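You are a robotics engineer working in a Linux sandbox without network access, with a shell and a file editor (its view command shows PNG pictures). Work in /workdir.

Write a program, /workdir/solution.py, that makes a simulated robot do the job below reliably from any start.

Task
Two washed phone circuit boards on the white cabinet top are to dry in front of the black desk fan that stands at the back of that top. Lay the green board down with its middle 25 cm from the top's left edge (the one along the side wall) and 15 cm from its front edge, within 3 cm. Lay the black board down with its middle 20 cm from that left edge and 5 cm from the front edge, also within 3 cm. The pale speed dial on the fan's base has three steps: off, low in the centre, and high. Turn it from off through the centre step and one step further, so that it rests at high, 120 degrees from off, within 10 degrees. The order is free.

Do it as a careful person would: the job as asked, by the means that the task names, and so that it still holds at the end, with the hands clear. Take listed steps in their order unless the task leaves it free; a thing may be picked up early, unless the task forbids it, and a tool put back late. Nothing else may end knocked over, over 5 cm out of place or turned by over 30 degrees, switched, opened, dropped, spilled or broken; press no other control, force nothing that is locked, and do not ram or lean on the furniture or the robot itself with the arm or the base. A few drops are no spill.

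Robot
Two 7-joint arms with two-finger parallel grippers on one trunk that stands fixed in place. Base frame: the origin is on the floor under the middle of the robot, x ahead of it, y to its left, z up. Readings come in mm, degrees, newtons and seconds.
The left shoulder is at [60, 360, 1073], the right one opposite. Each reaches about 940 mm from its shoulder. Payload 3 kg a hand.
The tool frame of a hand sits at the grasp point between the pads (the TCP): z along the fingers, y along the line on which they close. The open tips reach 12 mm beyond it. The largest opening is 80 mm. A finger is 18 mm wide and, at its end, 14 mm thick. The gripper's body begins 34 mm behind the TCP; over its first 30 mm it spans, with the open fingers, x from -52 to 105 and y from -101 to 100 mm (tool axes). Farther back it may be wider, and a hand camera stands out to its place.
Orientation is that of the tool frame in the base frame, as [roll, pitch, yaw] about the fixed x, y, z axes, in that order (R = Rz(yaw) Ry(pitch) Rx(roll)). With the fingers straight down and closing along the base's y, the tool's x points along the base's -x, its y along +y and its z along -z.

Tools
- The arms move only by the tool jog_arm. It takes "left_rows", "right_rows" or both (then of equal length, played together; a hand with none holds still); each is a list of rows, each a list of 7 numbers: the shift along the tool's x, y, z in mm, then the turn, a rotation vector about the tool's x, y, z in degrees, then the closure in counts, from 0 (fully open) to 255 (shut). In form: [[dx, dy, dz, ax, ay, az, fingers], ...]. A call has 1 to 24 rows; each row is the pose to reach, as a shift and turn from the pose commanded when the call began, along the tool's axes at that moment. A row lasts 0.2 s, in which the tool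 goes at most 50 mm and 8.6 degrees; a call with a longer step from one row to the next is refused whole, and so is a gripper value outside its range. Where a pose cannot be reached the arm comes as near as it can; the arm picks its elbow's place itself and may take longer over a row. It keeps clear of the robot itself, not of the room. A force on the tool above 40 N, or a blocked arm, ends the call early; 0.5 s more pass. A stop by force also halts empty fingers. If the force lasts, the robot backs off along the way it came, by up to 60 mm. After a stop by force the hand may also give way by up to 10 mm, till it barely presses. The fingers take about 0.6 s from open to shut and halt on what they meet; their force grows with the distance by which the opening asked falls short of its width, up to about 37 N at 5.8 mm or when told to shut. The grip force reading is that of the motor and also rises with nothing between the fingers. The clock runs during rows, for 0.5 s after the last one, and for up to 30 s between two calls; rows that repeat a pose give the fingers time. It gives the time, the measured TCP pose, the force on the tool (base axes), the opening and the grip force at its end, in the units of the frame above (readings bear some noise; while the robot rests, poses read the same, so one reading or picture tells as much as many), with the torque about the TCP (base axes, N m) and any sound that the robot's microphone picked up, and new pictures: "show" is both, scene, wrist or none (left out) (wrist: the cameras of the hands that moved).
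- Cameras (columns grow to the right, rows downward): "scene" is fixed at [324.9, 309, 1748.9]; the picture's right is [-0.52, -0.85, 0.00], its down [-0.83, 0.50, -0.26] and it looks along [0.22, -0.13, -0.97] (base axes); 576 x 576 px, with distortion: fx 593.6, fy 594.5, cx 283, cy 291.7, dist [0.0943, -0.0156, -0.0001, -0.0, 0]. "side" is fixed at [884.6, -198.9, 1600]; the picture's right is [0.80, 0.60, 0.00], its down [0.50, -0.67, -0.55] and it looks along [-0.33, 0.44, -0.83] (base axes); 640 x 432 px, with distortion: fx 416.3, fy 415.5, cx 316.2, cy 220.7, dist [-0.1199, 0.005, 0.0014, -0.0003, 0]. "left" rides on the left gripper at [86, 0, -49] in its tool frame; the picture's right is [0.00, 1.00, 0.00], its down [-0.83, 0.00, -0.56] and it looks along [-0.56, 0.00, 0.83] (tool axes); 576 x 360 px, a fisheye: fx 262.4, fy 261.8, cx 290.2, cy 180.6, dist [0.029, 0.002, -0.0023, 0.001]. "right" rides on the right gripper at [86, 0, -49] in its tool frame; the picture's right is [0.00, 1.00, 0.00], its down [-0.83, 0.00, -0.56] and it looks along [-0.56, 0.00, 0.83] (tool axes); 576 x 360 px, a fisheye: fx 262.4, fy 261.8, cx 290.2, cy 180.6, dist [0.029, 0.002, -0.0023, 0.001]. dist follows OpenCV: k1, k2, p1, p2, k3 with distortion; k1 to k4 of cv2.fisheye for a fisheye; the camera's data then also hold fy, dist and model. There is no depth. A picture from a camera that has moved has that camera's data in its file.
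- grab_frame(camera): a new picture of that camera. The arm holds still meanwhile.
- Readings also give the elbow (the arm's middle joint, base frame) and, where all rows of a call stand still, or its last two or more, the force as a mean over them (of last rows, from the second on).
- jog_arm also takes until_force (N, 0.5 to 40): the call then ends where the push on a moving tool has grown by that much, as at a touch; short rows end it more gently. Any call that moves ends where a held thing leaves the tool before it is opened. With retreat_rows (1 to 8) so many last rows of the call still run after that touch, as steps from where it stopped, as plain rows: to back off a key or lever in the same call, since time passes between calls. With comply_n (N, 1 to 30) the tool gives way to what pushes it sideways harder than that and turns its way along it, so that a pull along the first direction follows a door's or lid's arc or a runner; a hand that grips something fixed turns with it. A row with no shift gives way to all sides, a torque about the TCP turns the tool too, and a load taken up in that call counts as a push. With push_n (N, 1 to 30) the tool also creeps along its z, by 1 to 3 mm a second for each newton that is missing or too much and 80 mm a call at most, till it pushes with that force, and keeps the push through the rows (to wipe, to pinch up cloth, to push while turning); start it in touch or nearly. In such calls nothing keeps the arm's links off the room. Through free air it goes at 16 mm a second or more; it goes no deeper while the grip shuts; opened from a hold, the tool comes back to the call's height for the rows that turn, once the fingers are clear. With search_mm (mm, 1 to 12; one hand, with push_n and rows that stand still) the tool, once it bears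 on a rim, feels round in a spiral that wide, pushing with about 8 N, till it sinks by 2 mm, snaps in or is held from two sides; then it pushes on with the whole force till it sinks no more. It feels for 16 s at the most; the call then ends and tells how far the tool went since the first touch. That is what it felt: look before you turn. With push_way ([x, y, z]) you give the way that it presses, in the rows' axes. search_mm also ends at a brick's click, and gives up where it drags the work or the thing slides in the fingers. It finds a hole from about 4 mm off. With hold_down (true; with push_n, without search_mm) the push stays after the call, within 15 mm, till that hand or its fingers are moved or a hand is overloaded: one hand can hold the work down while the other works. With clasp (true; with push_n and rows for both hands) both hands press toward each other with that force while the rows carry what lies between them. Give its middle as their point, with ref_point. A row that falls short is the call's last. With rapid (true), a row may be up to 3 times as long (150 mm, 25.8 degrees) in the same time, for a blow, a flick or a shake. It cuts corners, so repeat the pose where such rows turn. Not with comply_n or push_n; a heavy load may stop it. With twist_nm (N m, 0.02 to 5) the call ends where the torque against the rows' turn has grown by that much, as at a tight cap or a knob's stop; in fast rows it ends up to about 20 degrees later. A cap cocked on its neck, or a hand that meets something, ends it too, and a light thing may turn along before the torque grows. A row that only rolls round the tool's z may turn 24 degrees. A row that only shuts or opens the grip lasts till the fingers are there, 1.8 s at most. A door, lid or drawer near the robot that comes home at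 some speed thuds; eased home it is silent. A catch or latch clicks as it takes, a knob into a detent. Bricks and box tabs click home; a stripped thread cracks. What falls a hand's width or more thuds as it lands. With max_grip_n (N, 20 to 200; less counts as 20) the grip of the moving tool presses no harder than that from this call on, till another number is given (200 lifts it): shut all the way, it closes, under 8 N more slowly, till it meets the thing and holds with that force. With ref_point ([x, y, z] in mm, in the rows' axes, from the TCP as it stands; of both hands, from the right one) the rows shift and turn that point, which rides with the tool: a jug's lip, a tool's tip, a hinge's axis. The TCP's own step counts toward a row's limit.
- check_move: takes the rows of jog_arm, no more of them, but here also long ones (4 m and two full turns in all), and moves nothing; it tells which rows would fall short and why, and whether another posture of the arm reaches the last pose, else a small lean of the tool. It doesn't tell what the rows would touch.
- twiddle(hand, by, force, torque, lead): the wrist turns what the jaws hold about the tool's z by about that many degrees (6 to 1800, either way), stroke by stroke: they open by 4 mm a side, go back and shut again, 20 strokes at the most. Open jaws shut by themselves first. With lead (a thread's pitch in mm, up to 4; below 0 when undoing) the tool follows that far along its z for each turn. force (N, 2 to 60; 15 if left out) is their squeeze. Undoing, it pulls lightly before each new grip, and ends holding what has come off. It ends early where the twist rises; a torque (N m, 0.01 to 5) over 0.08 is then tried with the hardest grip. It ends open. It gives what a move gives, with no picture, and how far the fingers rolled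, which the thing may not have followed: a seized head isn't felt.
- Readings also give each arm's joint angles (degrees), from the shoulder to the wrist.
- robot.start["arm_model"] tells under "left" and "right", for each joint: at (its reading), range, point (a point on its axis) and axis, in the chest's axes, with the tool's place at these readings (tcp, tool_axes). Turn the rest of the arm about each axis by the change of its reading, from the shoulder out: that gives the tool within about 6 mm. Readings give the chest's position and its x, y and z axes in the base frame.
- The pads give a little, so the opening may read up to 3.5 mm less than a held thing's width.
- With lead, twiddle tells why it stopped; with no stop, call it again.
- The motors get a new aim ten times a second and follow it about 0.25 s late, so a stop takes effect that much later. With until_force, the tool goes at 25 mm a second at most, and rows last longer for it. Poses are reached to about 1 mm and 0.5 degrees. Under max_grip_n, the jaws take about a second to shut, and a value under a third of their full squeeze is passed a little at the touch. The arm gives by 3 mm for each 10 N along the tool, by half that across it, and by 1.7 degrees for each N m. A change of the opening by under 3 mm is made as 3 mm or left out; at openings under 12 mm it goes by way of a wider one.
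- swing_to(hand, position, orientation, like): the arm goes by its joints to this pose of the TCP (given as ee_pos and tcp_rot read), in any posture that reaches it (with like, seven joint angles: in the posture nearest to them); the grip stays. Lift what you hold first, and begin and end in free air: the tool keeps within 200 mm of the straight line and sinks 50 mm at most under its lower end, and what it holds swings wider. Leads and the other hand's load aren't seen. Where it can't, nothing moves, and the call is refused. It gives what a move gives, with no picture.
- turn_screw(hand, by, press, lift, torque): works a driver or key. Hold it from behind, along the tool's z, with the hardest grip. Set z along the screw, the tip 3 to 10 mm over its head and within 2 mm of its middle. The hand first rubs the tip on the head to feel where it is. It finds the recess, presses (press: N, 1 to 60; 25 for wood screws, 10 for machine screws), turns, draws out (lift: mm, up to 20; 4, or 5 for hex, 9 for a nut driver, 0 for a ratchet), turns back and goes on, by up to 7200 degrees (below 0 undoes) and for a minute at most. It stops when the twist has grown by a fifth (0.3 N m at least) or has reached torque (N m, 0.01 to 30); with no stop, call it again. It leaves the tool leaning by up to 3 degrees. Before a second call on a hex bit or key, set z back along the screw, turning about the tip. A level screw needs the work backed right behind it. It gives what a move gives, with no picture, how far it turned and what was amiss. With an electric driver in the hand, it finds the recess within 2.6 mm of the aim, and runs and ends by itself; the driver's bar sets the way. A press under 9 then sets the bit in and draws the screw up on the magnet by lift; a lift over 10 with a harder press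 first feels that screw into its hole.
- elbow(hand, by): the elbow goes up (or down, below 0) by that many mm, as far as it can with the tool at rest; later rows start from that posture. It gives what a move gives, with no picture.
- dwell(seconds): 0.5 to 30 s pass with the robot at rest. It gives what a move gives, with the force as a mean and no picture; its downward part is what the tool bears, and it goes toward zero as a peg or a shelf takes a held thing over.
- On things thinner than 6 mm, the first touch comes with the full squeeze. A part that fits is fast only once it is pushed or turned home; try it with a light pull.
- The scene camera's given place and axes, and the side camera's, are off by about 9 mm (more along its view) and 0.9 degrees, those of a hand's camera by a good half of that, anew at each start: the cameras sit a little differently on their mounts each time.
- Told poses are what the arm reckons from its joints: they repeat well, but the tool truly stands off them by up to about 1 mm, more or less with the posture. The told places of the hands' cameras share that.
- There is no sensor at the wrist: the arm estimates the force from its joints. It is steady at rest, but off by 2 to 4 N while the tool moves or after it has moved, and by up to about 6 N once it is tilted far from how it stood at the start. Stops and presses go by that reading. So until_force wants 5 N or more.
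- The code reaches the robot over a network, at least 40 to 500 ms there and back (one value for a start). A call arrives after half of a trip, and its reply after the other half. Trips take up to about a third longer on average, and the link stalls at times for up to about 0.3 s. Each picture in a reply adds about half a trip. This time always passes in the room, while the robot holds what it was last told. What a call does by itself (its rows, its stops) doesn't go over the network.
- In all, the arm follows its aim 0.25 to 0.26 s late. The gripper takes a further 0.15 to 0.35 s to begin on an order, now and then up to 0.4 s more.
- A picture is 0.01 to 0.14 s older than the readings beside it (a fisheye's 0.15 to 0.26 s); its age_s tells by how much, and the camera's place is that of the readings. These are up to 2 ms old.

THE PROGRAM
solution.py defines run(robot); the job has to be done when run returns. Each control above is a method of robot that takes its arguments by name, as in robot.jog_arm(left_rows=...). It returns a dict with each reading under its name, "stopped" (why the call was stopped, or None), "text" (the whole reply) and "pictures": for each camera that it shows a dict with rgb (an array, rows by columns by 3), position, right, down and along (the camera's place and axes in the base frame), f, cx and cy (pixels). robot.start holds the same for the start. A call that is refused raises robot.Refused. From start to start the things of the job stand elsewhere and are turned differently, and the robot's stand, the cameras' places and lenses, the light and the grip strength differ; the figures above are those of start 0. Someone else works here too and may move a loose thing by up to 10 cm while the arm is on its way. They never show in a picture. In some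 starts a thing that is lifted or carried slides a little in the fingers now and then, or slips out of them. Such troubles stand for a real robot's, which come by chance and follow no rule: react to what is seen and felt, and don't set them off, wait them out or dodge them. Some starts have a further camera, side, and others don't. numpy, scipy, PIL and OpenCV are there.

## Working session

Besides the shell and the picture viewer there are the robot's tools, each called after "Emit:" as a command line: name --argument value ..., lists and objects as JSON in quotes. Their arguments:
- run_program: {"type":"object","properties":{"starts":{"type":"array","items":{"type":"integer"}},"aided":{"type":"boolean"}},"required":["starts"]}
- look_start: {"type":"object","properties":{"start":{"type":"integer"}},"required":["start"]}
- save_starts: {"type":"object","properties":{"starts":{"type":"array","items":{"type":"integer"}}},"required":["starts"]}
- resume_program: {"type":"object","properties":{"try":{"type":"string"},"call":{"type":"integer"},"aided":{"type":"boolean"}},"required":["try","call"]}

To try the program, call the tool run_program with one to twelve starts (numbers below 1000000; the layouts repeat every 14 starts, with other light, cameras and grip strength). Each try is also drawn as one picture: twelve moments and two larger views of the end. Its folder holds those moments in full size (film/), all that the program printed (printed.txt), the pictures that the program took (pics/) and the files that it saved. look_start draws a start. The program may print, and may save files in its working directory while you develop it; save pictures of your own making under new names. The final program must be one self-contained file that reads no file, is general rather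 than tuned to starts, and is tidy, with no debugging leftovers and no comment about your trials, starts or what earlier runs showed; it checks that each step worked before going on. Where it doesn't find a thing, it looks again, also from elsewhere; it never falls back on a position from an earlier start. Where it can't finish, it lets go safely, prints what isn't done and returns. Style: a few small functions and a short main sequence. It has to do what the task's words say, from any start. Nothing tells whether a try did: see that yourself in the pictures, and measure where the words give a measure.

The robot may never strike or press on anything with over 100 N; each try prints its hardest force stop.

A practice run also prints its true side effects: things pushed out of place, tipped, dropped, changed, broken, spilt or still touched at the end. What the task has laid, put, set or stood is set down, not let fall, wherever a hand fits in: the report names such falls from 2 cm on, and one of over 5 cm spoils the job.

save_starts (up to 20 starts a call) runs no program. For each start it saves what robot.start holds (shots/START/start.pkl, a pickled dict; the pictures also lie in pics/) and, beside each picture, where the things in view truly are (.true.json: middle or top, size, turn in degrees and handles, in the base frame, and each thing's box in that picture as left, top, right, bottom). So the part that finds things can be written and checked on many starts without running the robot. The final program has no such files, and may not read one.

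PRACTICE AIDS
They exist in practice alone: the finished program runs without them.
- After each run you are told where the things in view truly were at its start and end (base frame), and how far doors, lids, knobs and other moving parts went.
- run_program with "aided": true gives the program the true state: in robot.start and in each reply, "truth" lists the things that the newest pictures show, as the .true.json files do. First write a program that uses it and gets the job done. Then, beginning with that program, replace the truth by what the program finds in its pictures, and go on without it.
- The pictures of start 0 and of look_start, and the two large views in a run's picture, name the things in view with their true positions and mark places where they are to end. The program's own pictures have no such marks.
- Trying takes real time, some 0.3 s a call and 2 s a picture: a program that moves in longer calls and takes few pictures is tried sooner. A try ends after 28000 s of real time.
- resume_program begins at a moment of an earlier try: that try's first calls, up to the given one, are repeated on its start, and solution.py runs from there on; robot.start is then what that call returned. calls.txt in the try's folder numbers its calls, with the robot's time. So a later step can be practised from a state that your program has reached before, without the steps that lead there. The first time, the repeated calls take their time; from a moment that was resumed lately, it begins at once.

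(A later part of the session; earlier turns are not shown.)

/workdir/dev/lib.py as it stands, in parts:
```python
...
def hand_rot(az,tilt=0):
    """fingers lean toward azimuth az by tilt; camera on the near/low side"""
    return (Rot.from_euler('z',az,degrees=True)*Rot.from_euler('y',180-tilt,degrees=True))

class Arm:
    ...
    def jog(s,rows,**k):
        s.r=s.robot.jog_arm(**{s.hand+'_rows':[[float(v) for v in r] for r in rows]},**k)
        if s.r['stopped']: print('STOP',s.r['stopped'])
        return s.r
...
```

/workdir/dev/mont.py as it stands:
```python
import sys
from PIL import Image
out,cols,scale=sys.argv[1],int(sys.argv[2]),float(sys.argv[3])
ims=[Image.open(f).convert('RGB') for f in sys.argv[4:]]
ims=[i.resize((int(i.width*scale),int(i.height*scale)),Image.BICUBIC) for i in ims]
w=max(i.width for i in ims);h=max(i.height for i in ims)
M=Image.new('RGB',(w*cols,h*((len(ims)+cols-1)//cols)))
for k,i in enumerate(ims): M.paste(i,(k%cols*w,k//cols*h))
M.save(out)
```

View /workdir/pics/t.png

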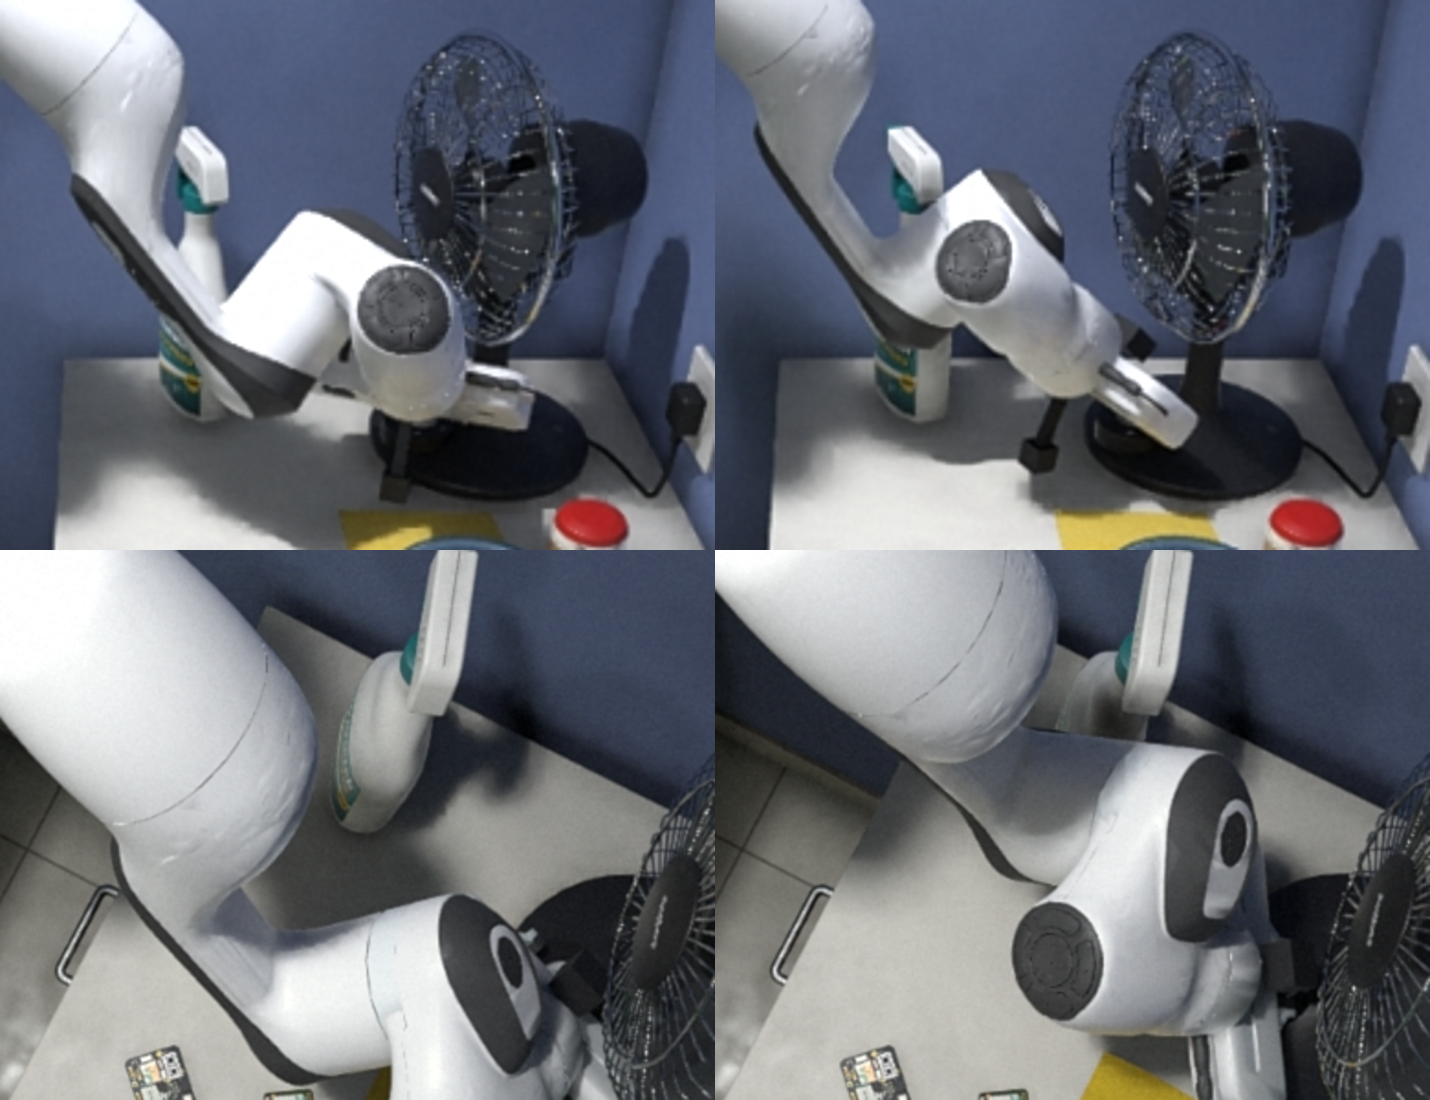

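```bash
cd /workdir; cat >> dev/lib.py <<'E'

class Arm2(Arm):
    """tracks the commanded pose"""
    def __init__(s,robot,hand):
        super().__init__(robot,hand); s.cp=s.pos; s.cR=s.rot
    def path(s,poses,**k):
        rows=[[*s.cR.inv().apply(np.array(p)-s.cp),*(s.cR.inv()*R).as_rotvec(degrees=True),s.grip] for p,R in poses]
        s.jog(rows,**k)
        extra=[l for l in s.r['text'].split('\n') if not l.startswith(('left_','right_','time','chest','left joints','right joints'))]
        if extra: print('   TEXT',extra, [a for a in s.r if not a.startswith(('left_','right_','time','chest')) and a not in('text','pictures','stopped','truth')])
        if s.r['stopped'] or 'comply_n' in k or 'push_n' in k: s.cp=s.pos;s.cR=s.rot
        else: s.cp,s.cR=np.array(poses[-1][0],float),poses[-1][1]
    def move(s,p=None,R=None,grip=None,step=35,turn=7,hold=0,**k):
        p=s.cp if p is None else np.array(p,float); R=s.cR if R is None else R
        if grip is not None: s.grip=grip
        w=(s.cR.inv()*R).as_rotvec(degrees=True)
        n=max(1,int(np.ceil(max(np.linalg.norm(p-s.cp)/step,np.linalg.norm(w)/turn))))
        P=[(s.cp+(p-s.cp)*i/n,s.cR*Rot.from_rotvec(w*i/n,degrees=True)) for i in range(1,n+1)]+[(p,R)]*hold
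        for i in range(0,len(P),24):
            s.path(P[i:i+24],**k)
            if s.r['stopped']: break
    def say(s,tag=''):
        h=s.hand;r=s.r
        print(tag,'t',r['time'],'pos',r[h+'_ee_pos'],'err',(s.pos-s.cp).round(1),(s.rot*s.cR.inv()).as_rotvec(degrees=True).round(1),'F',r[h+'_contact_force'],'op',r[h+'_opening'],'gf',r[h+'_grip_force'],'q',np.round(r[h+'_joint angles']).astype(int))
def thing(r,name):
    for t in r['truth']:
        if name in t['name']: return t
E
cat > dev/e3.py <<'E'
def run(robot):
    L=Arm2(robot,'left');R=Arm2(robot,'right')
    R.move([380,-100,1130]); R.move([330,-330,1130])
    L.move([370,350,1120],hand_rot(0)); L.move([480,200,1100],show='both')
    dx=thing(robot.start,'cabinet top')['top'][0]-600
    for name,goal in (('green board',(600+dx,280)),('black board',(500+dx,330))):
        b=thing(robot.start,name); az=(b['yaw']+90)%180-90
        c=np.array(b['centre'],float)
        L.move([c[0],c[1],900],hand_rot(az),grip=30,show='wrist'); L.say('over')
        L.move([c[0],c[1],822],show='wrist'); L.say('low')
        L.move([c[0],c[1],805],step=2,until_force=6); L.say('touch')
        L.move(L.pos+[0,0,1.0],hold=2); L.say('backoff')
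        L.move(grip=255,max_grip_n=20,show='wrist'); L.say('shut'); print(thing(L.r,name))
        L.move(L.cp+[0,0,25],step=10,show='wrist'); L.say('lift'); print(thing(L.r,name))
        L.move([*goal,L.cp[2]],hand_rot(50),step=25,show='both'); L.say('carry'); print(thing(L.r,name))
        L.move([*goal,818],step=10)
        L.move([*goal,805],step=2,until_force=6); L.say('touch')
        L.move(grip=30,show='wrist'); L.say('open'); print(thing(L.r,name))
        L.move([*goal,900],show='wrist'); L.say('up'); print(thing(L.r,name))
    K=np.array(thing(robot.start,'speed dial')['centre'],float);K[2]=855
    def at(az,back=0,up=0): return K-back*np.array([np.cos(np.radians(az)),np.sin(np.radians(az)),0])+[0,0,up]
    tilt=45
    L.move(at(50,130,80),hand_rot(50,tilt),grip=80,show='both'); L.say('pre')
    L.move(at(50,60),show='wrist'); L.say('pre2')
    L.move(at(50,3),until_force=8,show='wrist'); L.say('in')
    for k in range(4):
        L.path([(at(a,3),hand_rot(a,tilt)) for a in np.linspace(50 if k==0 else 37,67,9)[1:]]); L.say('az67')
        L.move(grip=255,show='wrist'); L.say('shut'); print(thing(L.r,'speed dial')['now'])
        L.path([(at(a,3),hand_rot(a,tilt)) for a in np.linspace(67,37,9)[1:]],show='wrist'); L.say('az37'); print(thing(L.r,'speed dial')['now'],thing(L.r,'speed dial')['centre'])
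        L.move(grip=80,show='wrist'); L.say('open'); print(thing(L.r,'speed dial')['now'],thing(L.r,'speed dial')['centre'])
    L.move(at(50,3),hand_rot(50,tilt),turn=4)
    L.move(at(50,70)); L.move(at(50,130,80),show='both')
E
cat dev/lib.py dev/e3.py > solution.py
```

```text
(no output)
```

Emit:
run_program --starts '[3]' --aided true

```text
start 3: the program ran to its end; ended at 102 s after 48 calls; force stops 0; side effects: none; picture: runs/004_start3/film.png
truly, at the start (base frame, mm): water-damaged green board middle [763.0, 139.0, 802.0], turned -115.0 degrees; spares cabinet top top [700.0, 190.0, 800.0], turned -90.0 degrees; water-damaged black board middle [661.0, 166.0, 802.0], turned 140.0 degrees; desk fan speed dial middle [887.0, 353.0, 847.0], turned to 0.0 degrees (shut 0.0, open 120.0); spray bottle trigger middle [668.0, 484.0, 1025.0], turned to -0.0 degrees (shut 0.0, open 20.0); antistatic brush middle [568.0, -1.0, 804.0], turned -86.0 degrees; clear beaker middle [645.0, -95.0, 853.0], turned -90.0 degrees; flux remover spray middle [680.0, 450.0, 935.0], turned -70.0 degrees; bath start key middle [779.0, -26.0, 850.0], slid to -0.0 (shut 0.0, open 2.0); grey tool pot middle [750.0, -110.0, 840.0], turned -90.0 degrees; bath lid middle [858.0, 0.0, 915.0], turned to -0.0 degrees (shut 0.0, open 105.0); ultrasonic bath middle [852.0, 0.0, 855.0], turned -90.0 degrees; blue opening pick middle [638.0, -215.0, 750.0], turned -81.0 degrees; batteries drawer middle [714.0, 8.0, 677.0], slid to 0.0 (shut 0.0, open 340.0); blue opening pick middle [679.0, -214.0, 750.0], turned -100.0 degrees; blue opening pick middle [719.0, -215.0, 750.0], turned -95.0 degrees
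truly, at the end (base frame, mm): water-damaged green board middle [701.0, 279.0, 802.0], turned -130.0 degrees; spares cabinet top top [700.0, 190.0, 800.0], turned -90.0 degrees; water-damaged black board middle [625.0, 129.0, 802.0], turned 142.0 degrees; desk fan speed dial middle [887.0, 353.0, 847.0], turned to 120.0 degrees (shut 0.0, open 120.0); yellow microfibre cloth middle [866.0, 182.0, 801.0], its own corners [[802.0, 259.0, 804.0], [791.0, 122.0, 801.0], [928.0, 107.0, 804.0], [938.0, 244.0, 801.0]], 100% lying open; desk fan middle [955.0, 371.0, 999.0], turned -75.0 degrees; desk fan vanes middle [914.0, 360.0, 1065.0], turned to 58585.0 degrees (shut 0.0, open 180.0); dial middle [1000.0, 165.0, 848.0], turned to 0.0 degrees (shut 0.0, open 355.0); flux remover spray middle [680.0, 450.0, 935.0], turned -70.0 degrees; kitchen timer middle [1000.0, 165.0, 817.0], turned -90.0 degrees; bath lid middle [858.0, 0.0, 915.0], turned to -0.0 degrees (shut 0.0, open 105.0); ultrasonic bath middle [852.0, 0.0, 855.0], turned -90.0 degrees; spray bottle trigger middle [668.0, 484.0, 1025.0], turned to -0.0 degrees (shut 0.0, open 20.0); bath start key middle [779.0, -26.0, 850.0], slid to -0.0 (shut 0.0, open 2.0); bath cleaning tablet middle [1017.0, 93.0, 807.0], turned -90.0 degrees; desk fan plug middle [1113.0, 270.0, 900.0], turned -90.0 degrees
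truly, parts that move: desk fan speed dial turns from 0 (shut) to 120 (open) degrees: 0 at the start, 0 to 120 on the way, 120 at the end; spray bottle trigger turns from 0 (shut) to 20 (open) degrees: -0 at the start, -0 to -0 on the way, -0 at the end; bath start key slides from 0 (shut) to 2 (open) mm: -0 at the start, -0 to -0 on the way, -0 at the end; bath lid turns from 0 (shut) to 105 (open) degrees: -0 at the start, -0 to -0 on the way, -0 at the end; batteries drawer slides from 0 (shut) to 340 (open) mm: 0 at the start, 0 to 0 on the way, 0 at the end; desk fan vanes turns from 0 (shut) to 180 (open) degrees: 0 at the start, 0 to 58585 on the way, 58585 at the end; dial turns from 0 (shut) to 355 (open) degrees: 0 at the start, 0 to 0 on the way, 0 at the end; screens drawer slides from 0 (shut) to 340 (open) mm: 0 at the start, 0 to 0 on the way, 0 at the end
6 pos [885.8, 350.8, 855.6] err [-0.   0.6  0.6] [-0.1 -0.2 -0.1] F [3.7, 1.5, -1.3] op 30.7 gf 16.8 q [ 10  67  -4  52 -48  59 101]
0.2
az37 t 68.0 pos [885.0, 351.4, 855.7] err [0.4 0.2 0.7] [-0.   0.1  0.4] F [1.6, 1.4, -0.7] op 30.7 gf 19.8 q [  5  56  -4  74 -61  28  91]
29.9 [887.0, 353.0, 847.0]
open t 69.3 pos [884.5, 352.5, 856.7] err [-0.1  1.3  1.7] [-0.   0.1  0.4] F [1.6, 4.6, -1.6] op 54.7 gf 0.1 q [  5  56  -4  74 -61  28  91]
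30.0 [887.0, 353.0, 847.0]
az67 t 71.8 pos [885.5, 350.9, 855.7] err [-0.3  0.7  0.7] [ 0.2 -0.1  0.2] F [0.1, 2.4, -0.4] op 54.7 gf 0.1 q [ 10  67  -3  51 -49  60 101]
shut t 74.8 pos [886.3, 351.5, 856.2] err [0.5 1.3 1.2] [ 0.1 -0.   0.2] F [0.1, 2.6, -1.1] op 31.2 gf 16.6 q [ 10  67  -3  51 -49  60 101]
30.5
   TEXT ['heard: click'] ["left joints allow a turn about the tool's z of", 'heard']
az37 t 77.3 pos [885.4, 351.8, 856.2] err [0.8 0.6 1.2] [ 0.2 -0.1  0.4] F [6.8, 2.0, -0.3] op 31.2 gf 16.9 q [  5  56  -4  74 -62  28  92]
60.5 [887.0, 353.0, 847.0]
open t 79.1 pos [885.4, 351.8, 856.1] err [0.8 0.6 1.1] [ 0.1 -0.   0.4] F [1.1, 3.4, -0.7] op 55.2 gf 0.0 q [  5  56  -4  74 -62  28  91]
60.5 [887.0, 353.0, 847.0]
az67 t 81.6 pos [886.2, 351.9, 855.6] err [0.4 1.7 0.6] [ 0.1 -0.2  0.2] F [0.3, 2.3, 0.4] op 55.2 gf 0.0 q [ 10  67  -4  51 -48  59 101]
shut t 84.0 pos [886.3, 351.5, 855.9] err [0.5 1.3 0.9] [ 0.2 -0.2  0.2] F [-0.2, 2.7, 0.3] op 31.4 gf 16.3 q [ 10  67  -5  51 -48  59 101]
60.7
az37 t 86.5 pos [885.3, 352.2, 855.8] err [0.7 1.  0.8] [ 0.2 -0.2  0.2] F [6.1, 1.4, 0.2] op 31.4 gf 17.0 q [  6  56  -6  74 -61  27  91]
90.7 [887.0, 353.0, 847.0]
open t 88.3 pos [885.2, 352.1, 855.6] err [0.6 0.9 0.6] [ 0.2 -0.2  0.2] F [1.1, 1.8, 0.0] op 54.4 gf 0.1 q [  6  56  -6  74 -61  27  91]
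90.7 [887.0, 353.0, 847.0]
az67 t 90.8 pos [885.6, 351.3, 856.4] err [-0.2  1.1  1.4] [ 0.1 -0.2  0.2] F [-0.1, 2.9, 0.6] op 54.4 gf 0.1 q [ 11  67  -6  52 -46  59 100]
shut t 93.3 pos [886.1, 351.7, 856.0] err [0.3 1.5 1. ] [ 0.3 -0.3  0.1] F [-0.5, 2.3, -0.2] op 30.6 gf 20.8 q [ 11  67  -6  51 -46  59 100]
90.8
   TEXT ['heard: click'] ["left joints allow a turn about the tool's z of", 'heard']
az37 t 95.7 pos [885.5, 352.2, 856.0] err [0.9 1.  1. ] [ 0.2 -0.2  0.8] F [7.3, 1.9, -0.6] op 30.6 gf 21.0 q [  7  56  -7  74 -59  27  91]
120.0 [887.0, 353.0, 847.0]
open t 97.5 pos [885.5, 352.1, 855.8] err [0.9 0.9 0.8] [ 0.2 -0.2  0.7] F [1.9, 3.6, -0.8] op 54.6 gf 0.0 q [  7  56  -7  74 -59  27  91]
120.0 [887.0, 353.0, 847.0]
```

```bash
cd /workdir; sed -e "s/'name': 'water-damaged //; s/'size.*'yaw'/yaw/; s/, 'box.*//" runs/004_start3/printed.txt | cut -c1-200 | head -64
```

```text
over t 10.8 pos [762.6, 139.3, 901.0] err [-0.4  0.3  1. ] [-0.  -0.1  0.1] F [-0.2, 1.3, 0.0] op 71.0 gf 0.0 q [  5  46  17  78 -14  59  90]
low t 12.2 pos [763.0, 138.8, 822.2] err [ 0.  -0.2  0.2] [-0.  -0.1 -0. ] F [1.3, 1.6, 1.0] op 71.0 gf 0.1 q [  6  52  15  77 -15  52  90]
STOP stopped in row 8 (left hand): the force on the tool changed by as much as was asked; the commanded pose now lies on the row's line, as far along as the tool got
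   TEXT ["stopped in row 8 (left hand): the force on the tool changed by as much as was asked; the commanded pose now lies on the row's line, as far along as the tool got"] ["left joints allow a turn 
touch t 14.5 pos [762.6, 139.1, 813.7] err [0. 0. 0.] [0. 0. 0.] F [0.7, 2.1, 1.9] op 71.0 gf 0.3 q [  7  53  14  77 -15  51  90]
backoff t 15.8 pos [762.7, 139.0, 813.8] err [ 0.1 -0.1 -0.9] [0. 0. 0.] F [0.5, 2.0, 1.6] op 71.0 gf 0.1 q [  7  53  14  77 -15  51  90]
shut t 18.8 pos [762.9, 138.8, 814.2] err [ 0.3 -0.3 -0.5] [ 0.   0.3 -0.1] F [0.3, 1.3, 1.3] op 38.1 gf 19.7 q [  7  53  14  77 -15  52  90]
{green board', 'centre': [763.0, 139.0, 802.0], yaw: -115.0, 'tilt': 0, 'foot_top_z': [800.0, 803.0]}
lift t 20.2 pos [763.0, 139.0, 839.5] err [ 0.4 -0.1 -0.2] [ 0.   0.3 -0.1] F [-0.3, 1.6, -0.2] op 38.1 gf 20.2 q [  7  51  15  78 -14  54  90]
{green board', 'centre': [763.0, 139.0, 827.0], yaw: -115.0, 'tilt': 0, 'foot_top_z': [825.0, 829.0]}
carry t 22.4 pos [700.1, 279.9, 839.0] err [ 0.1 -0.1 -0.7] [ 0.   0.5 -0. ] F [-0.1, -2.0, -0.5] op 38.1 gf 20.0 q [ -8  36  16 105 -14  42  66]
{green board', 'centre': [700.0, 280.0, 826.0], yaw: -130.0, 'tilt': 0, 'foot_top_z': [824.0, 828.0]}
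STOP stopped in row 5 (left hand): the force on the tool changed by as much as was asked; the commanded pose now lies on the row's line, as far along as the tool got
   TEXT ["stopped in row 5 (left hand): the force on the tool changed by as much as was asked; the commanded pose now lies on the row's line, as far along as the tool got"] ["left joints allow a turn 
touch t 25.7 pos [700.7, 279.6, 814.0] err [0. 0. 0.] [0. 0. 0.] F [-1.0, -0.4, 0.6] op 38.1 gf 20.1 q [ -8  39  17 104 -16  40  68]
open t 27.2 pos [700.8, 279.6, 814.0] err [0.1 0.  0. ] [0. 0. 0.] F [-0.7, -0.4, 0.5] op 71.0 gf 0.0 q [ -8  39  17 104 -16  40  68]
{green board', 'centre': [701.0, 279.0, 802.0], yaw: -130.0, 'tilt': 0, 'foot_top_z': [800.0, 803.0]}
up t 28.6 pos [698.8, 280.7, 900.0] err [-1.2  0.7  0. ] [ 0.  -0.3 -0.1] F [0.4, 1.4, -0.5] op 71.0 gf 0.1 q [-10  30  19 105 -12  47  65]
{green board', 'centre': [701.0, 279.0, 802.0], yaw: -130.0, 'tilt': 0, 'foot_top_z': [800.0, 803.0]}
over t 32.1 pos [659.6, 166.9, 900.0] err [-1.4  0.9  0. ] [-0.  -0.4 -0.2] F [-0.5, 0.6, 1.0] op 71.0 gf 0.0 q [-16  32  36 108 -25  48  -6]
low t 33.5 pos [659.8, 166.6, 821.3] err [-1.2  0.6 -0.7] [ 0.  -0.3 -0.1] F [0.3, 0.3, 2.9] op 71.0 gf 0.0 q [-12  40  31 108 -30  41  -3]
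STOP stopped in row 5 (left hand): the force on the tool changed by as much as was asked; the commanded pose now lies on the row's line, as far along as the tool got
   TEXT ["stopped in row 5 (left hand): the force on the tool changed by as much as was asked; the commanded pose now lies on the row's line, as far along as the tool got"] ["left joints allow a turn 
touch t 35.3 pos [660.5, 166.5, 815.5] err [0. 0. 0.] [0. 0. 0.] F [-1.4, 0.8, 3.6] op 71.0 gf 0.1 q [-11  40  30 107 -30  40  -3]
backoff t 36.6 pos [660.4, 166.3, 816.5] err [-0.1 -0.2  0. ] [ 0.1 -0.1  0. ] F [-1.2, 0.9, 2.9] op 71.0 gf 0.1 q [-11  40  30 108 -30  40  -3]
shut t 41.3 pos [660.4, 166.2, 816.5] err [-0.1 -0.3  0. ] [ 0.1 -0.1  0. ] F [-1.2, 0.9, 2.9] op 0.0 gf 7.1 q [-11  40  30 108 -30  40  -3]
{black board', 'centre': [625.0, 129.0, 802.0], yaw: 142.0, 'tilt': 0, 'foot_top_z': [800.0, 804.0]}
lift t 42.7 pos [660.5, 166.2, 841.7] err [ 0.  -0.3  0.2] [ 0.1 -0.1 -0.1] F [0.2, 0.6, -0.5] op 0.0 gf 6.3 q [-12  37  32 108 -29  42  -4]
{black board', 'centre': [625.0, 129.0, 802.0], yaw: 142.0, 'tilt': 0, 'foot_top_z': [800.0, 804.0]}
carry t 46.1 pos [599.8, 329.6, 841.3] err [-0.2 -0.4 -0.2] [-0.2  0.3 -0. ] F [0.0, -0.7, 1.4] op 0.0 gf 6.5 q [-12  21  14 129 -10  31  60]
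{black board', 'centre': [625.0, 129.0, 802.0], yaw: 142.0, 'tilt': 0, 'foot_top_z': [800.0, 804.0]}
STOP stopped in row 6 (left hand): the force on the tool changed by as much as was asked; the commanded pose now lies on the row's line, as far along as the tool got
   TEXT ["stopped in row 6 (left hand): the force on the tool changed by as much as was asked; the commanded pose now lies on the row's line, as far along as the tool got"] ["left joints allow a turn 
touch t 49.4 pos [599.5, 329.1, 812.3] err [0. 0. 0.] [0. 0. 0.] F [0.0, 1.9, 3.8] op 0.0 gf 7.4 q [-13  26  15 128 -13  28  62]
open t 51.1 pos [599.5, 329.5, 812.4] err [0.  0.4 0.1] [0. 0. 0.] F [-0.3, 2.1, 2.3] op 70.7 gf 0.1 q [-13  26  15 128 -13  28  62]
{black board', 'centre': [625.0, 129.0, 802.0], yaw: 142.0, 'tilt': 0, 'foot_top_z': [800.0, 804.0]}
up t 52.5 pos [599.6, 330.3, 900.0] err [-0.4  0.3  0. ] [0. 0. 0.] F [0.3, 0.6, 1.1] op 70.7 gf 0.1 q [-15  14  18 129  -7  38  58]
{black board', 'centre': [625.0, 129.0, 802.0], yaw: 142.0, 'tilt': 0, 'foot_top_z': [800.0, 804.0]}
pre t 55.4 pos [804.1, 256.3, 935.3] err [0.7 2.9 0.3] [-0.1 -0.3  0.1] F [-1.0, 0.9, -0.3] op 54.9 gf 0.0 q [ 16  38  -3  90 -58  46 105]
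pre2 t 57.9 pos [848.6, 308.9, 855.4] err [0.2 1.9 0.4] [-0.1 -0.2  0.2] F [-1.1, 1.6, -1.3] op 54.9 gf 0.0 q [ 11  52  -4  78 -60  41 104]
in t 60.9 pos [885.0, 352.0, 855.8] err [-0.1  1.3  0.8] [-0.1 -0.2  0.2] F [-1.1, 1.9, -0.7] op 54.9 gf 0.1 q [  7  58  -3  68 -57  40  97]
az67 t 63.3 pos [885.6, 351.0, 855.3] err [-0.2  0.8  0.3] [-0.1 -0.2  0.1] F [-0.8, 2.1, -1.4] op 54.9 gf 0.1 q [ 10  67  -3  52 -48  59 101]
shut t 65.6 pos [885.8, 350.8, 855.6] err [-0.   0.6  0.6] [-0.1 -0.2 -0.1] F [3.7, 1.5, -1.3] op 30.7 gf 16.8 q [ 10  67  -4  52 -48  59 101]
0.2
az37 t 68.0 pos [885.0, 351.4, 855.7] err [0.4 0.2 0.7] [-0.   0.1  0.4] F [1.6, 1.4, -0.7] op 30.7 gf 19.8 q [  5  56  -4  74 -61  28  91]
29.9 [887.0, 353.0, 847.0]
open t 69.3 pos [884.5, 352.5, 856.7] err [-0.1  1.3  1.7] [-0.   0.1  0.4] F [1.6, 4.6, -1.6] op 54.7 gf 0.1 q [  5  56  -4  74 -61  28  91]
30.0 [887.0, 353.0, 847.0]
az67 t 71.8 pos [885.5, 350.9, 855.7] err [-0.3  0.7  0.7] [ 0.2 -0.1  0.2] F [0.1, 2.4, -0.4] op 54.7 gf 0.1 q [ 10  67  -3  51 -49  60 101]
shut t 74.8 pos [886.3, 351.5, 856.2] err [0.5 1.3 1.2] [ 0.1 -0.   0.2] F [0.1, 2.6, -1.1] op 31.2 gf 16.6 q [ 10  67  -3  51 -49  60 101]
30.5
   TEXT ['heard: click'] ["left joints allow a turn about the tool's z of", 'heard']
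az37 t 77.3 pos [885.4, 351.8, 856.2] err [0.8 0.6 1.2] [ 0.2 -0.1  0.4] F [6.8, 2.0, -0.3] op 31.2 gf 16.9 q [  5  56  -4  74 -62  28  92]
60.5 [887.0, 353.0, 847.0]
open t 79.1 pos [885.4, 351.8, 856.1] err [0.8 0.6 1.1] [ 0.1 -0.   0.4] F [1.1, 3.4, -0.7] op 55.2 gf 0.0 q [  5  56  -4  74 -62  28  91]
60.5 [887.0, 353.0, 847.0]
az67 t 81.6 pos [886.2, 351.9, 855.6] err [0.4 1.7 0.6] [ 0.1 -0.2  0.2] F [0.3, 2.3, 0.4] op 55.2 gf 0.0 q [ 10  67  -4  51 -48  59 101]
shut t 84.0 pos [886.3, 351.5, 855.9] err [0.5 1.3 0.9] [ 0.2 -0.2  0.2] F [-0.2, 2.7, 0.3] op 31.4 gf 16.3 q [ 10  67  -5  51 -48  59 101]
60.7
az37 t 86.5 pos [885.3, 352.2, 855.8] err [0.7 1.  0.8] [ 0.2 -0.2  0.2] F [6.1, 1.4, 0.2] op 31.4 gf 17.0 q [  6  56  -6  74 -61  27  91]
90.7 [887.0, 353.0, 847.0]
open t 88.3 pos [885.2, 352.1, 855.6] err [0.6 0.9 0.6] [ 0.2 -0.2  0.2] F [1.1, 1.8, 0.0] op 54.4 gf 0.1 q [  6  56  -6  74 -61  27  91]
90.7 [887.0, 353.0, 847.0]
az67 t 90.8 pos [885.6, 351.3, 856.4] err [-0.2  1.1  1.4] [ 0.1 -0.2  0.2] F [-0.1, 2.9, 0.6] op 54.4 gf 0.1 q [ 11  67  -6  52 -46  59 100]
```

```bash
cd /workdir; ls runs/004_start3/pics | head -20 | tr '\n' ' '; cat runs/004_start3/calls.txt | head -22 | tr '\n' ';'; cd runs/004_start3/pics; f=$(ls *left.png | sed -n '2,13p'); echo $f; python3 ../../../dev/mont.py ../../../pics/t.png 3 0.9 $f
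```

```text
000_left.json 000_left.png 000_right.json 000_right.png 000_scene.json 000_scene.png 000_side.json 000_side.png 005_left.json 005_left.png 005_scene.json 005_scene.png 006_left.json 006_left.png 007_left.json 007_left.png 011_left.json 011_left.png 012_left.json 012_left.png 1 2.1 s jog_arm;2 4.1 s jog_arm;3 5.8 s jog_arm;4 7.7 s jog_arm;5 10.8 s jog_arm;6 12.2 s jog_arm;7 14.5 s jog_arm;8 15.8 s jog_arm;9 18.8 s jog_arm;10 20.2 s jog_arm;11 22.4 s jog_arm;12 23.9 s jog_arm;13 25.7 s jog_arm;14 27.2 s jog_arm;15 28.6 s jog_arm;16 32.1 s jog_arm;17 33.5 s jog_arm;18 35.3 s jog_arm;19 36.6 s jog_arm;20 41.3 s jog_arm;21 42.7 s jog_arm;22 46.1 s jog_arm;005_left.png 006_left.png 007_left.png 011_left.png 012_left.png 014_left.png 017_left.png 018_left.png 020_left.png 021_left.png 025_left.png 027_left.png
```

View /workdir/pics/t.png

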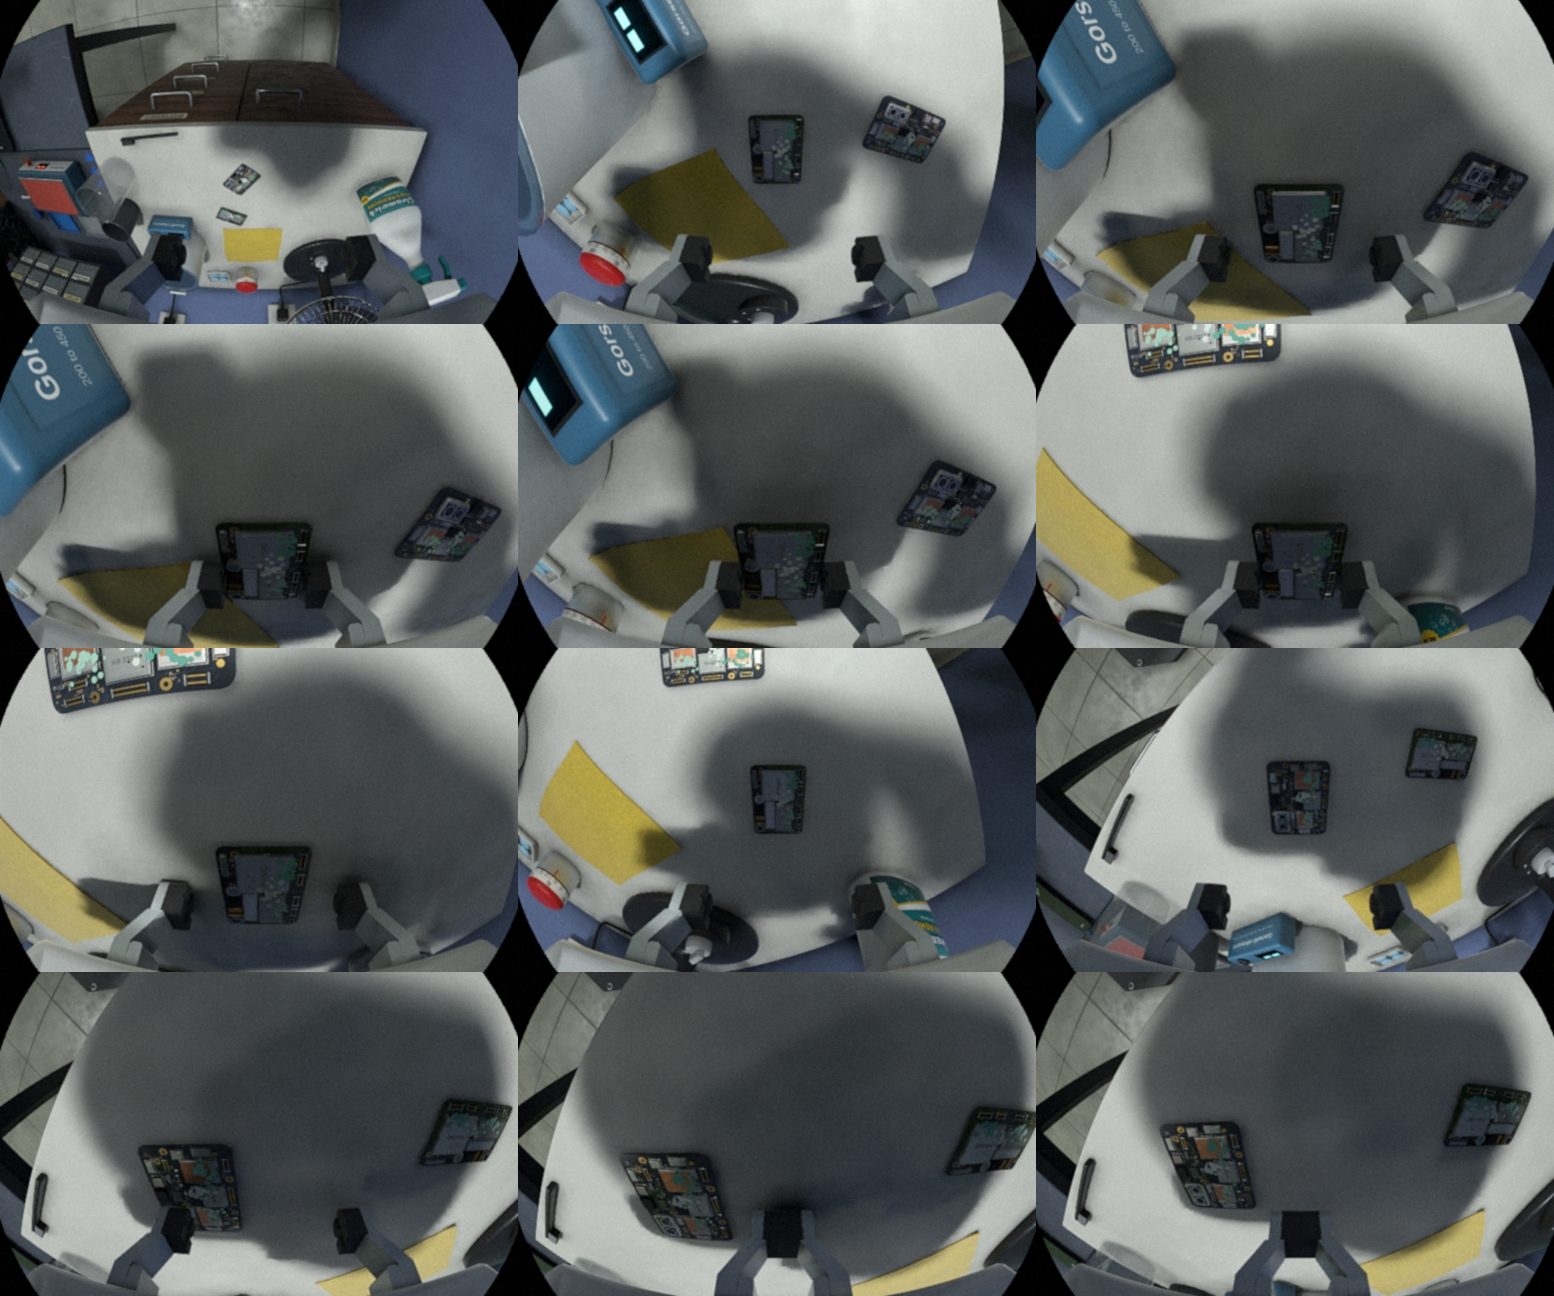

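```bash
cd /workdir; df -h . | tail -1
cat > dev/e4.py <<'E'
import json
def run(robot):
    L=Arm2(robot,'left');R=Arm2(robot,'right');log=[]
    def shot(tag,p,az=0,tilt=0,**k):
        L.move(p,hand_rot(az,tilt),show='wrist',hold=1,**k)
        log.append(dict(tag=tag,pos=L.r['left_ee_pos'],rot=L.r['left_tcp_rot'],op=L.r['left_opening'],truth=L.r['truth']))
        json.dump(dict(start=robot.start['truth'],log=log),open('log.json','w'))
    R.move([350,-330,1130])
    L.move([370,330,1120],hand_rot(0))
    for i,(x,y) in enumerate(((450,220),(450,160),(510,160),(510,220))): shot('A%d'%i,[x,y,1100])
    dx=thing(robot.start,'cabinet top')['top'][0]-600
    for i,(x,y) in enumerate(((570,200),(570,140),(630,140),(630,200))): shot('B%d'%i,[x+dx,y,1100])
    u=lambda a:np.array([np.cos(np.radians(a)),np.sin(np.radians(a)),0])
    C=np.array([580+dx,130,0.])
    for i,(az,z,b) in enumerate(((70,1000,60),(0,960,40),(-80,1000,60))): shot('C%d'%i,C-b*u(az)+[0,0,z],az)
    K=np.array([787+dx,353,0.])
    shot('D0',K-150*u(40)+[0,0,1030],40)
    shot('D1',K-140*u(45)+[0,0,950],45)
    shot('D2',K-110*u(50)+[0,0,930],50,20)
    shot('G0',[500+dx,260,930],30)
    for name in ('green board','black board'):
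        b=thing(robot.start,name); az=(b['yaw']+110)%180-110
        c=np.array(b['centre'],float)
        shot('H'+name[0],[c[0],c[1],910],az,grip=50)
        if name[0]=='b': shot('L'+name[0],[c[0],c[1],826],az); shot('U'+name[0],[c[0],c[1],910],az)
E
cat dev/lib.py dev/e4.py > solution.py
```

```text
/dev/vda        252G  1.5G   80G   2% /
```

Emit:
run_program --starts '[0,1,2,4,6,7,8,9,10,11,13,17]' --aided true

```text
start 0: the program ran to its end; ended at 42 s after 21 calls; force stops 0; side effects: none; picture: runs/005_start0/film.png
truly, at the start (base frame, mm): water-damaged green board middle [660.0, 153.0, 802.0], turned 32.0 degrees; spares cabinet top top [600.0, 190.0, 800.0], turned -90.0 degrees; water-damaged black board middle [496.0, 121.0, 802.0], turned 29.0 degrees; desk fan speed dial middle [787.0, 353.0, 847.0], turned to 0.0 degrees (shut 0.0, open 120.0); spray bottle trigger middle [567.0, 484.0, 1025.0], turned to -0.0 degrees (shut 0.0, open 20.0); clear beaker middle [545.0, -95.0, 853.0], turned -90.0 degrees; antistatic brush middle [468.0, -1.0, 804.0], turned -86.0 degrees; flux remover spray middle [580.0, 450.0, 935.0], turned -70.0 degrees; grey tool pot middle [650.0, -110.0, 840.0], turned -90.0 degrees; bath start key middle [679.0, -26.0, 850.0], slid to -0.0 (shut 0.0, open 2.0); blue opening pick middle [538.0, -215.0, 750.0], turned -81.0 degrees; bath lid middle [758.0, 0.0, 915.0], turned to -0.0 degrees (shut 0.0, open 105.0); blue opening pick middle [579.0, -214.0, 750.0], turned -100.0 degrees; ultrasonic bath middle [752.0, 0.0, 855.0], turned -90.0 degrees; blue opening pick middle [619.0, -214.0, 750.0], turned -95.0 degrees; desk fan vanes middle [815.0, 360.0, 1065.0], turned to 0.0 degrees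 (shut 0.0, open 180.0)
truly, at the end (base frame, mm): water-damaged green board middle [660.0, 153.0, 802.0], turned 32.0 degrees; spares cabinet top top [600.0, 190.0, 800.0], turned -90.0 degrees; water-damaged black board middle [496.0, 121.0, 802.0], turned 29.0 degrees; desk fan speed dial middle [787.0, 353.0, 847.0], turned to 0.0 degrees (shut 0.0, open 120.0); antistatic brush middle [468.0, -1.0, 804.0], turned -86.0 degrees; clear beaker middle [545.0, -95.0, 853.0], turned -90.0 degrees; bath start key middle [679.0, -26.0, 850.0], slid to -0.0 (shut 0.0, open 2.0); batteries drawer middle [614.0, 8.0, 677.0], slid to 0.0 (shut 0.0, open 340.0); grey tool pot middle [650.0, -110.0, 840.0], turned -90.0 degrees; bath lid middle [758.0, 0.0, 915.0], turned to -0.0 degrees (shut 0.0, open 105.0); ultrasonic bath middle [752.0, 0.0, 855.0], turned -90.0 degrees; yellow microfibre cloth middle [774.0, 182.0, 801.0], its own corners [[701.0, 252.0, 804.0], [705.0, 115.0, 801.0], [842.0, 115.0, 804.0], [839.0, 252.0, 801.0]], 100% lying open; flux remover spray middle [580.0, 450.0, 935.0], turned -70.0 degrees; blue opening pick middle [538.0, -215.0, 750.0], turned -81.0 degrees; blue opening pick middle [579.0, -214.0, 750.0], turned -100.0 degrees; spray bottle trigger middle [567.0, 484.0, 1025.0], turned to -0.0 degrees (shut 0.0, open 20.0)
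truly, parts that move: desk fan speed dial turns from 0 (shut) to 120 (open) degrees: 0 at the start, 0 to 0 on the way, 0 at the end; spray bottle trigger turns from 0 (shut) to 20 (open) degrees: -0 at the start, -0 to -0 on the way, -0 at the end; bath start key slides from 0 (shut) to 2 (open) mm: -0 at the start, -0 to -0 on the way, -0 at the end; bath lid turns from 0 (shut) to 105 (open) degrees: -0 at the start, -0 to -0 on the way, -0 at the end; desk fan vanes turns from 0 (shut) to 180 (open) degrees: 0 at the start, 0 to 0 on the way, 0 at the end; warmer switch slides from 0 (shut) to 16 (open) mm: -0 at the start, -0 to -0 on the way, -0 at the end; dial turns from 0 (shut) to 355 (open) degrees: 0 at the start, 0 to 0 on the way, 0 at the end; batteries drawer slides from 0 (shut) to 340 (open) mm: 0 at the start, 0 to 0 on the way, 0 at the end

start 1: the program ran to its end; ended at 43 s after 21 calls; force stops 0; side effects: none; picture: runs/005_start1/film.png
truly, at the start (base frame, mm): water-damaged green board middle [657.0, 143.0, 802.0], turned -83.0 degrees; spares cabinet top top [600.0, 190.0, 800.0], turned -90.0 degrees; water-damaged black board middle [499.0, 119.0, 802.0], turned 167.0 degrees; desk fan speed dial middle [787.0, 353.0, 847.0], turned to 0.0 degrees (shut 0.0, open 120.0); spray bottle trigger middle [567.0, 484.0, 1025.0], turned to -0.0 degrees (shut 0.0, open 20.0); clear beaker middle [545.0, -95.0, 853.0], turned -90.0 degrees; antistatic brush middle [468.0, -1.0, 804.0], turned -86.0 degrees; flux remover spray middle [580.0, 450.0, 935.0], turned -70.0 degrees; grey tool pot middle [650.0, -110.0, 840.0], turned -90.0 degrees; bath start key middle [679.0, -26.0, 850.0], slid to -0.0 (shut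 0.0, open 2.0); bath lid middle [758.0, 0.0, 915.0], turned to -0.0 degrees (shut 0.0, open 105.0); blue opening pick middle [538.0, -215.0, 750.0], turned -81.0 degrees; blue opening pick middle [579.0, -214.0, 750.0], turned -100.0 degrees; ultrasonic bath middle [752.0, 0.0, 855.0], turned -90.0 degrees; blue opening pick middle [619.0, -214.0, 750.0], turned -95.0 degrees; desk fan vanes middle [815.0, 360.0, 1065.0], turned to 0.0 degrees (shut 0.0, open 180.0)
truly, at the end (base frame, mm): water-damaged green board middle [657.0, 143.0, 802.0], turned -83.0 degrees; spares cabinet top top [600.0, 190.0, 800.0], turned -90.0 degrees; water-damaged black board middle [499.0, 119.0, 802.0], turned 167.0 degrees; desk fan speed dial middle [787.0, 353.0, 847.0], turned to 0.0 degrees (shut 0.0, open 120.0); antistatic brush middle [468.0, -1.0, 804.0], turned -86.0 degrees; clear beaker middle [545.0, -95.0, 853.0], turned -90.0 degrees; bath start key middle [679.0, -26.0, 850.0], slid to -0.0 (shut 0.0, open 2.0); batteries drawer middle [614.0, 8.0, 677.0], slid to 0.0 (shut 0.0, open 340.0); grey tool pot middle [650.0, -110.0, 840.0], turned -90.0 degrees; bath lid middle [758.0, 0.0, 915.0], turned to -0.0 degrees (shut 0.0, open 105.0); ultrasonic bath middle [752.0, 0.0, 855.0], turned -90.0 degrees; yellow microfibre cloth middle [774.0, 182.0, 801.0], its own corners [[701.0, 252.0, 804.0], [705.0, 115.0, 801.0], [842.0, 115.0, 804.0], [839.0, 252.0, 801.0]], 100% lying open; flux remover spray middle [580.0, 450.0, 935.0], turned -70.0 degrees; blue opening pick middle [538.0, -215.0, 750.0], turned -81.0 degrees; blue opening pick middle [579.0, -214.0, 750.0], turned -100.0 degrees; blue opening pick middle [619.0, -214.0, 750.0], turned -95.0 degrees
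truly, parts that move: desk fan speed dial turns from 0 (shut) to 120 (open) degrees: 0 at the start, 0 to 0 on the way, 0 at the end; spray bottle trigger turns from 0 (shut) to 20 (open) degrees: -0 at the start, -0 to -0 on the way, -0 at the end; bath start key slides from 0 (shut) to 2 (open) mm: -0 at the start, -0 to -0 on the way, -0 at the end; bath lid turns from 0 (shut) to 105 (open) degrees: -0 at the start, -0 to -0 on the way, -0 at the end; desk fan vanes turns from 0 (shut) to 180 (open) degrees: 0 at the start, 0 to 0 on the way, 0 at the end; warmer switch slides from 0 (shut) to 16 (open) mm: -0 at the start, -0 to -0 on the way, -0 at the end; dial turns from 0 (shut) to 355 (open) degrees: 0 at the start, 0 to 0 on the way, 0 at the end; batteries drawer slides from 0 (shut) to 340 (open) mm: 0 at the start, 0 to 0 on the way, 0 at the end

start 2: the program ran to its end; ended at 42 s after 21 calls; force stops 0; side effects: none; picture: runs/005_start2/film.png
truly, at the start (base frame, mm): water-damaged green board middle [635.0, 142.0, 802.0], turned 73.0 degrees; spares cabinet top top [600.0, 190.0, 800.0], turned -90.0 degrees; water-damaged black board middle [550.0, 104.0, 802.0], turned -93.0 degrees; desk fan speed dial middle [787.0, 353.0, 847.0], turned to 0.0 degrees (shut 0.0, open 120.0); spray bottle trigger middle [568.0, 484.0, 1025.0], turned to -0.0 degrees (shut 0.0, open 20.0); flux remover spray middle [580.0, 450.0, 935.0], turned -70.0 degrees; bath lid middle [758.0, 0.0, 915.0], turned to -0.0 degrees (shut 0.0, open 105.0); clear beaker middle [545.0, -95.0, 853.0], turned -90.0 degrees; bath start key middle [679.0, -26.0, 850.0], slid to -0.0 (shut 0.0, open 2.0); grey tool pot middle [650.0, -110.0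, 840.0], turned -90.0 degrees; antistatic brush middle [468.0, -1.0, 804.0], turned -86.0 degrees; ultrasonic bath middle [752.0, 0.0, 855.0], turned -90.0 degrees; yellow microfibre cloth middle [774.0, 182.0, 801.0], its own corners [[701.0, 252.0, 804.0], [705.0, 115.0, 801.0], [842.0, 114.0, 804.0], [839.0, 252.0, 801.0]], 100% lying open; blue opening pick middle [579.0, -214.0, 750.0], turned -100.0 degrees; blue opening pick middle [538.0, -215.0, 750.0], turned -81.0 degrees; blue opening pick middle [619.0, -214.0, 750.0], turned -95.0 degrees
truly, at the end (base frame, mm): water-damaged green board middle [635.0, 142.0, 802.0], turned 73.0 degrees; spares cabinet top top [600.0, 190.0, 800.0], turned -90.0 degrees; water-damaged black board middle [550.0, 104.0, 802.0], turned -93.0 degrees; desk fan speed dial middle [787.0, 353.0, 847.0], turned to 0.0 degrees (shut 0.0, open 120.0); antistatic brush middle [468.0, -1.0, 804.0], turned -86.0 degrees; bath start key middle [679.0, -26.0, 850.0], slid to -0.0 (shut 0.0, open 2.0); clear beaker middle [545.0, -95.0, 853.0], turned -90.0 degrees; bath lid middle [758.0, 0.0, 915.0], turned to -0.0 degrees (shut 0.0, open 105.0); ultrasonic bath middle [752.0, 0.0, 855.0], turned -90.0 degrees; grey tool pot middle [650.0, -110.0, 840.0], turned -90.0 degrees; yellow microfibre cloth middle [774.0, 182.0, 801.0], its own corners [[701.0, 252.0, 804.0], [705.0, 115.0, 801.0], [842.0, 114.0, 804.0], [839.0, 252.0, 801.0]], 100% lying open; batteries drawer middle [614.0, 8.0, 677.0], slid to 0.0 (shut 0.0, open 340.0); flux remover spray middle [580.0, 450.0, 935.0], turned -70.0 degrees; blue opening pick middle [538.0, -215.0, 750.0], turned -81.0 degrees; blue opening pick middle [579.0, -214.0, 750.0], turned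 -100.0 degrees; dial middle [900.0, 165.0, 848.0], turned to 0.0 degrees (shut 0.0, open 355.0)
truly, parts that move: desk fan speed dial turns from 0 (shut) to 120 (open) degrees: 0 at the start, 0 to 0 on the way, 0 at the end; spray bottle trigger turns from 0 (shut) to 20 (open) degrees: -0 at the start, -0 to -0 on the way, -0 at the end; bath lid turns from 0 (shut) to 105 (open) degrees: -0 at the start, -0 to -0 on the way, -0 at the end; bath start key slides from 0 (shut) to 2 (open) mm: -0 at the start, -0 to -0 on the way, -0 at the end; warmer switch slides from 0 (shut) to 16 (open) mm: -0 at the start, -0 to -0 on the way, -0 at the end; desk fan vanes turns from 0 (shut) to 180 (open) degrees: 0 at the start, 0 to 0 on the way, 0 at the end; dial turns from 0 (shut) to 355 (open) degrees: 0 at the start, 0 to 0 on the way, 0 at the end; batteries drawer slides from 0 (shut) to 340 (open) mm: 0 at the start, 0 to 0 on the way, 0 at the end

start 4: the program ran to its end; ended at 41 s after 21 calls; force stops 0; side effects: none; picture: runs/005_start4/film.png
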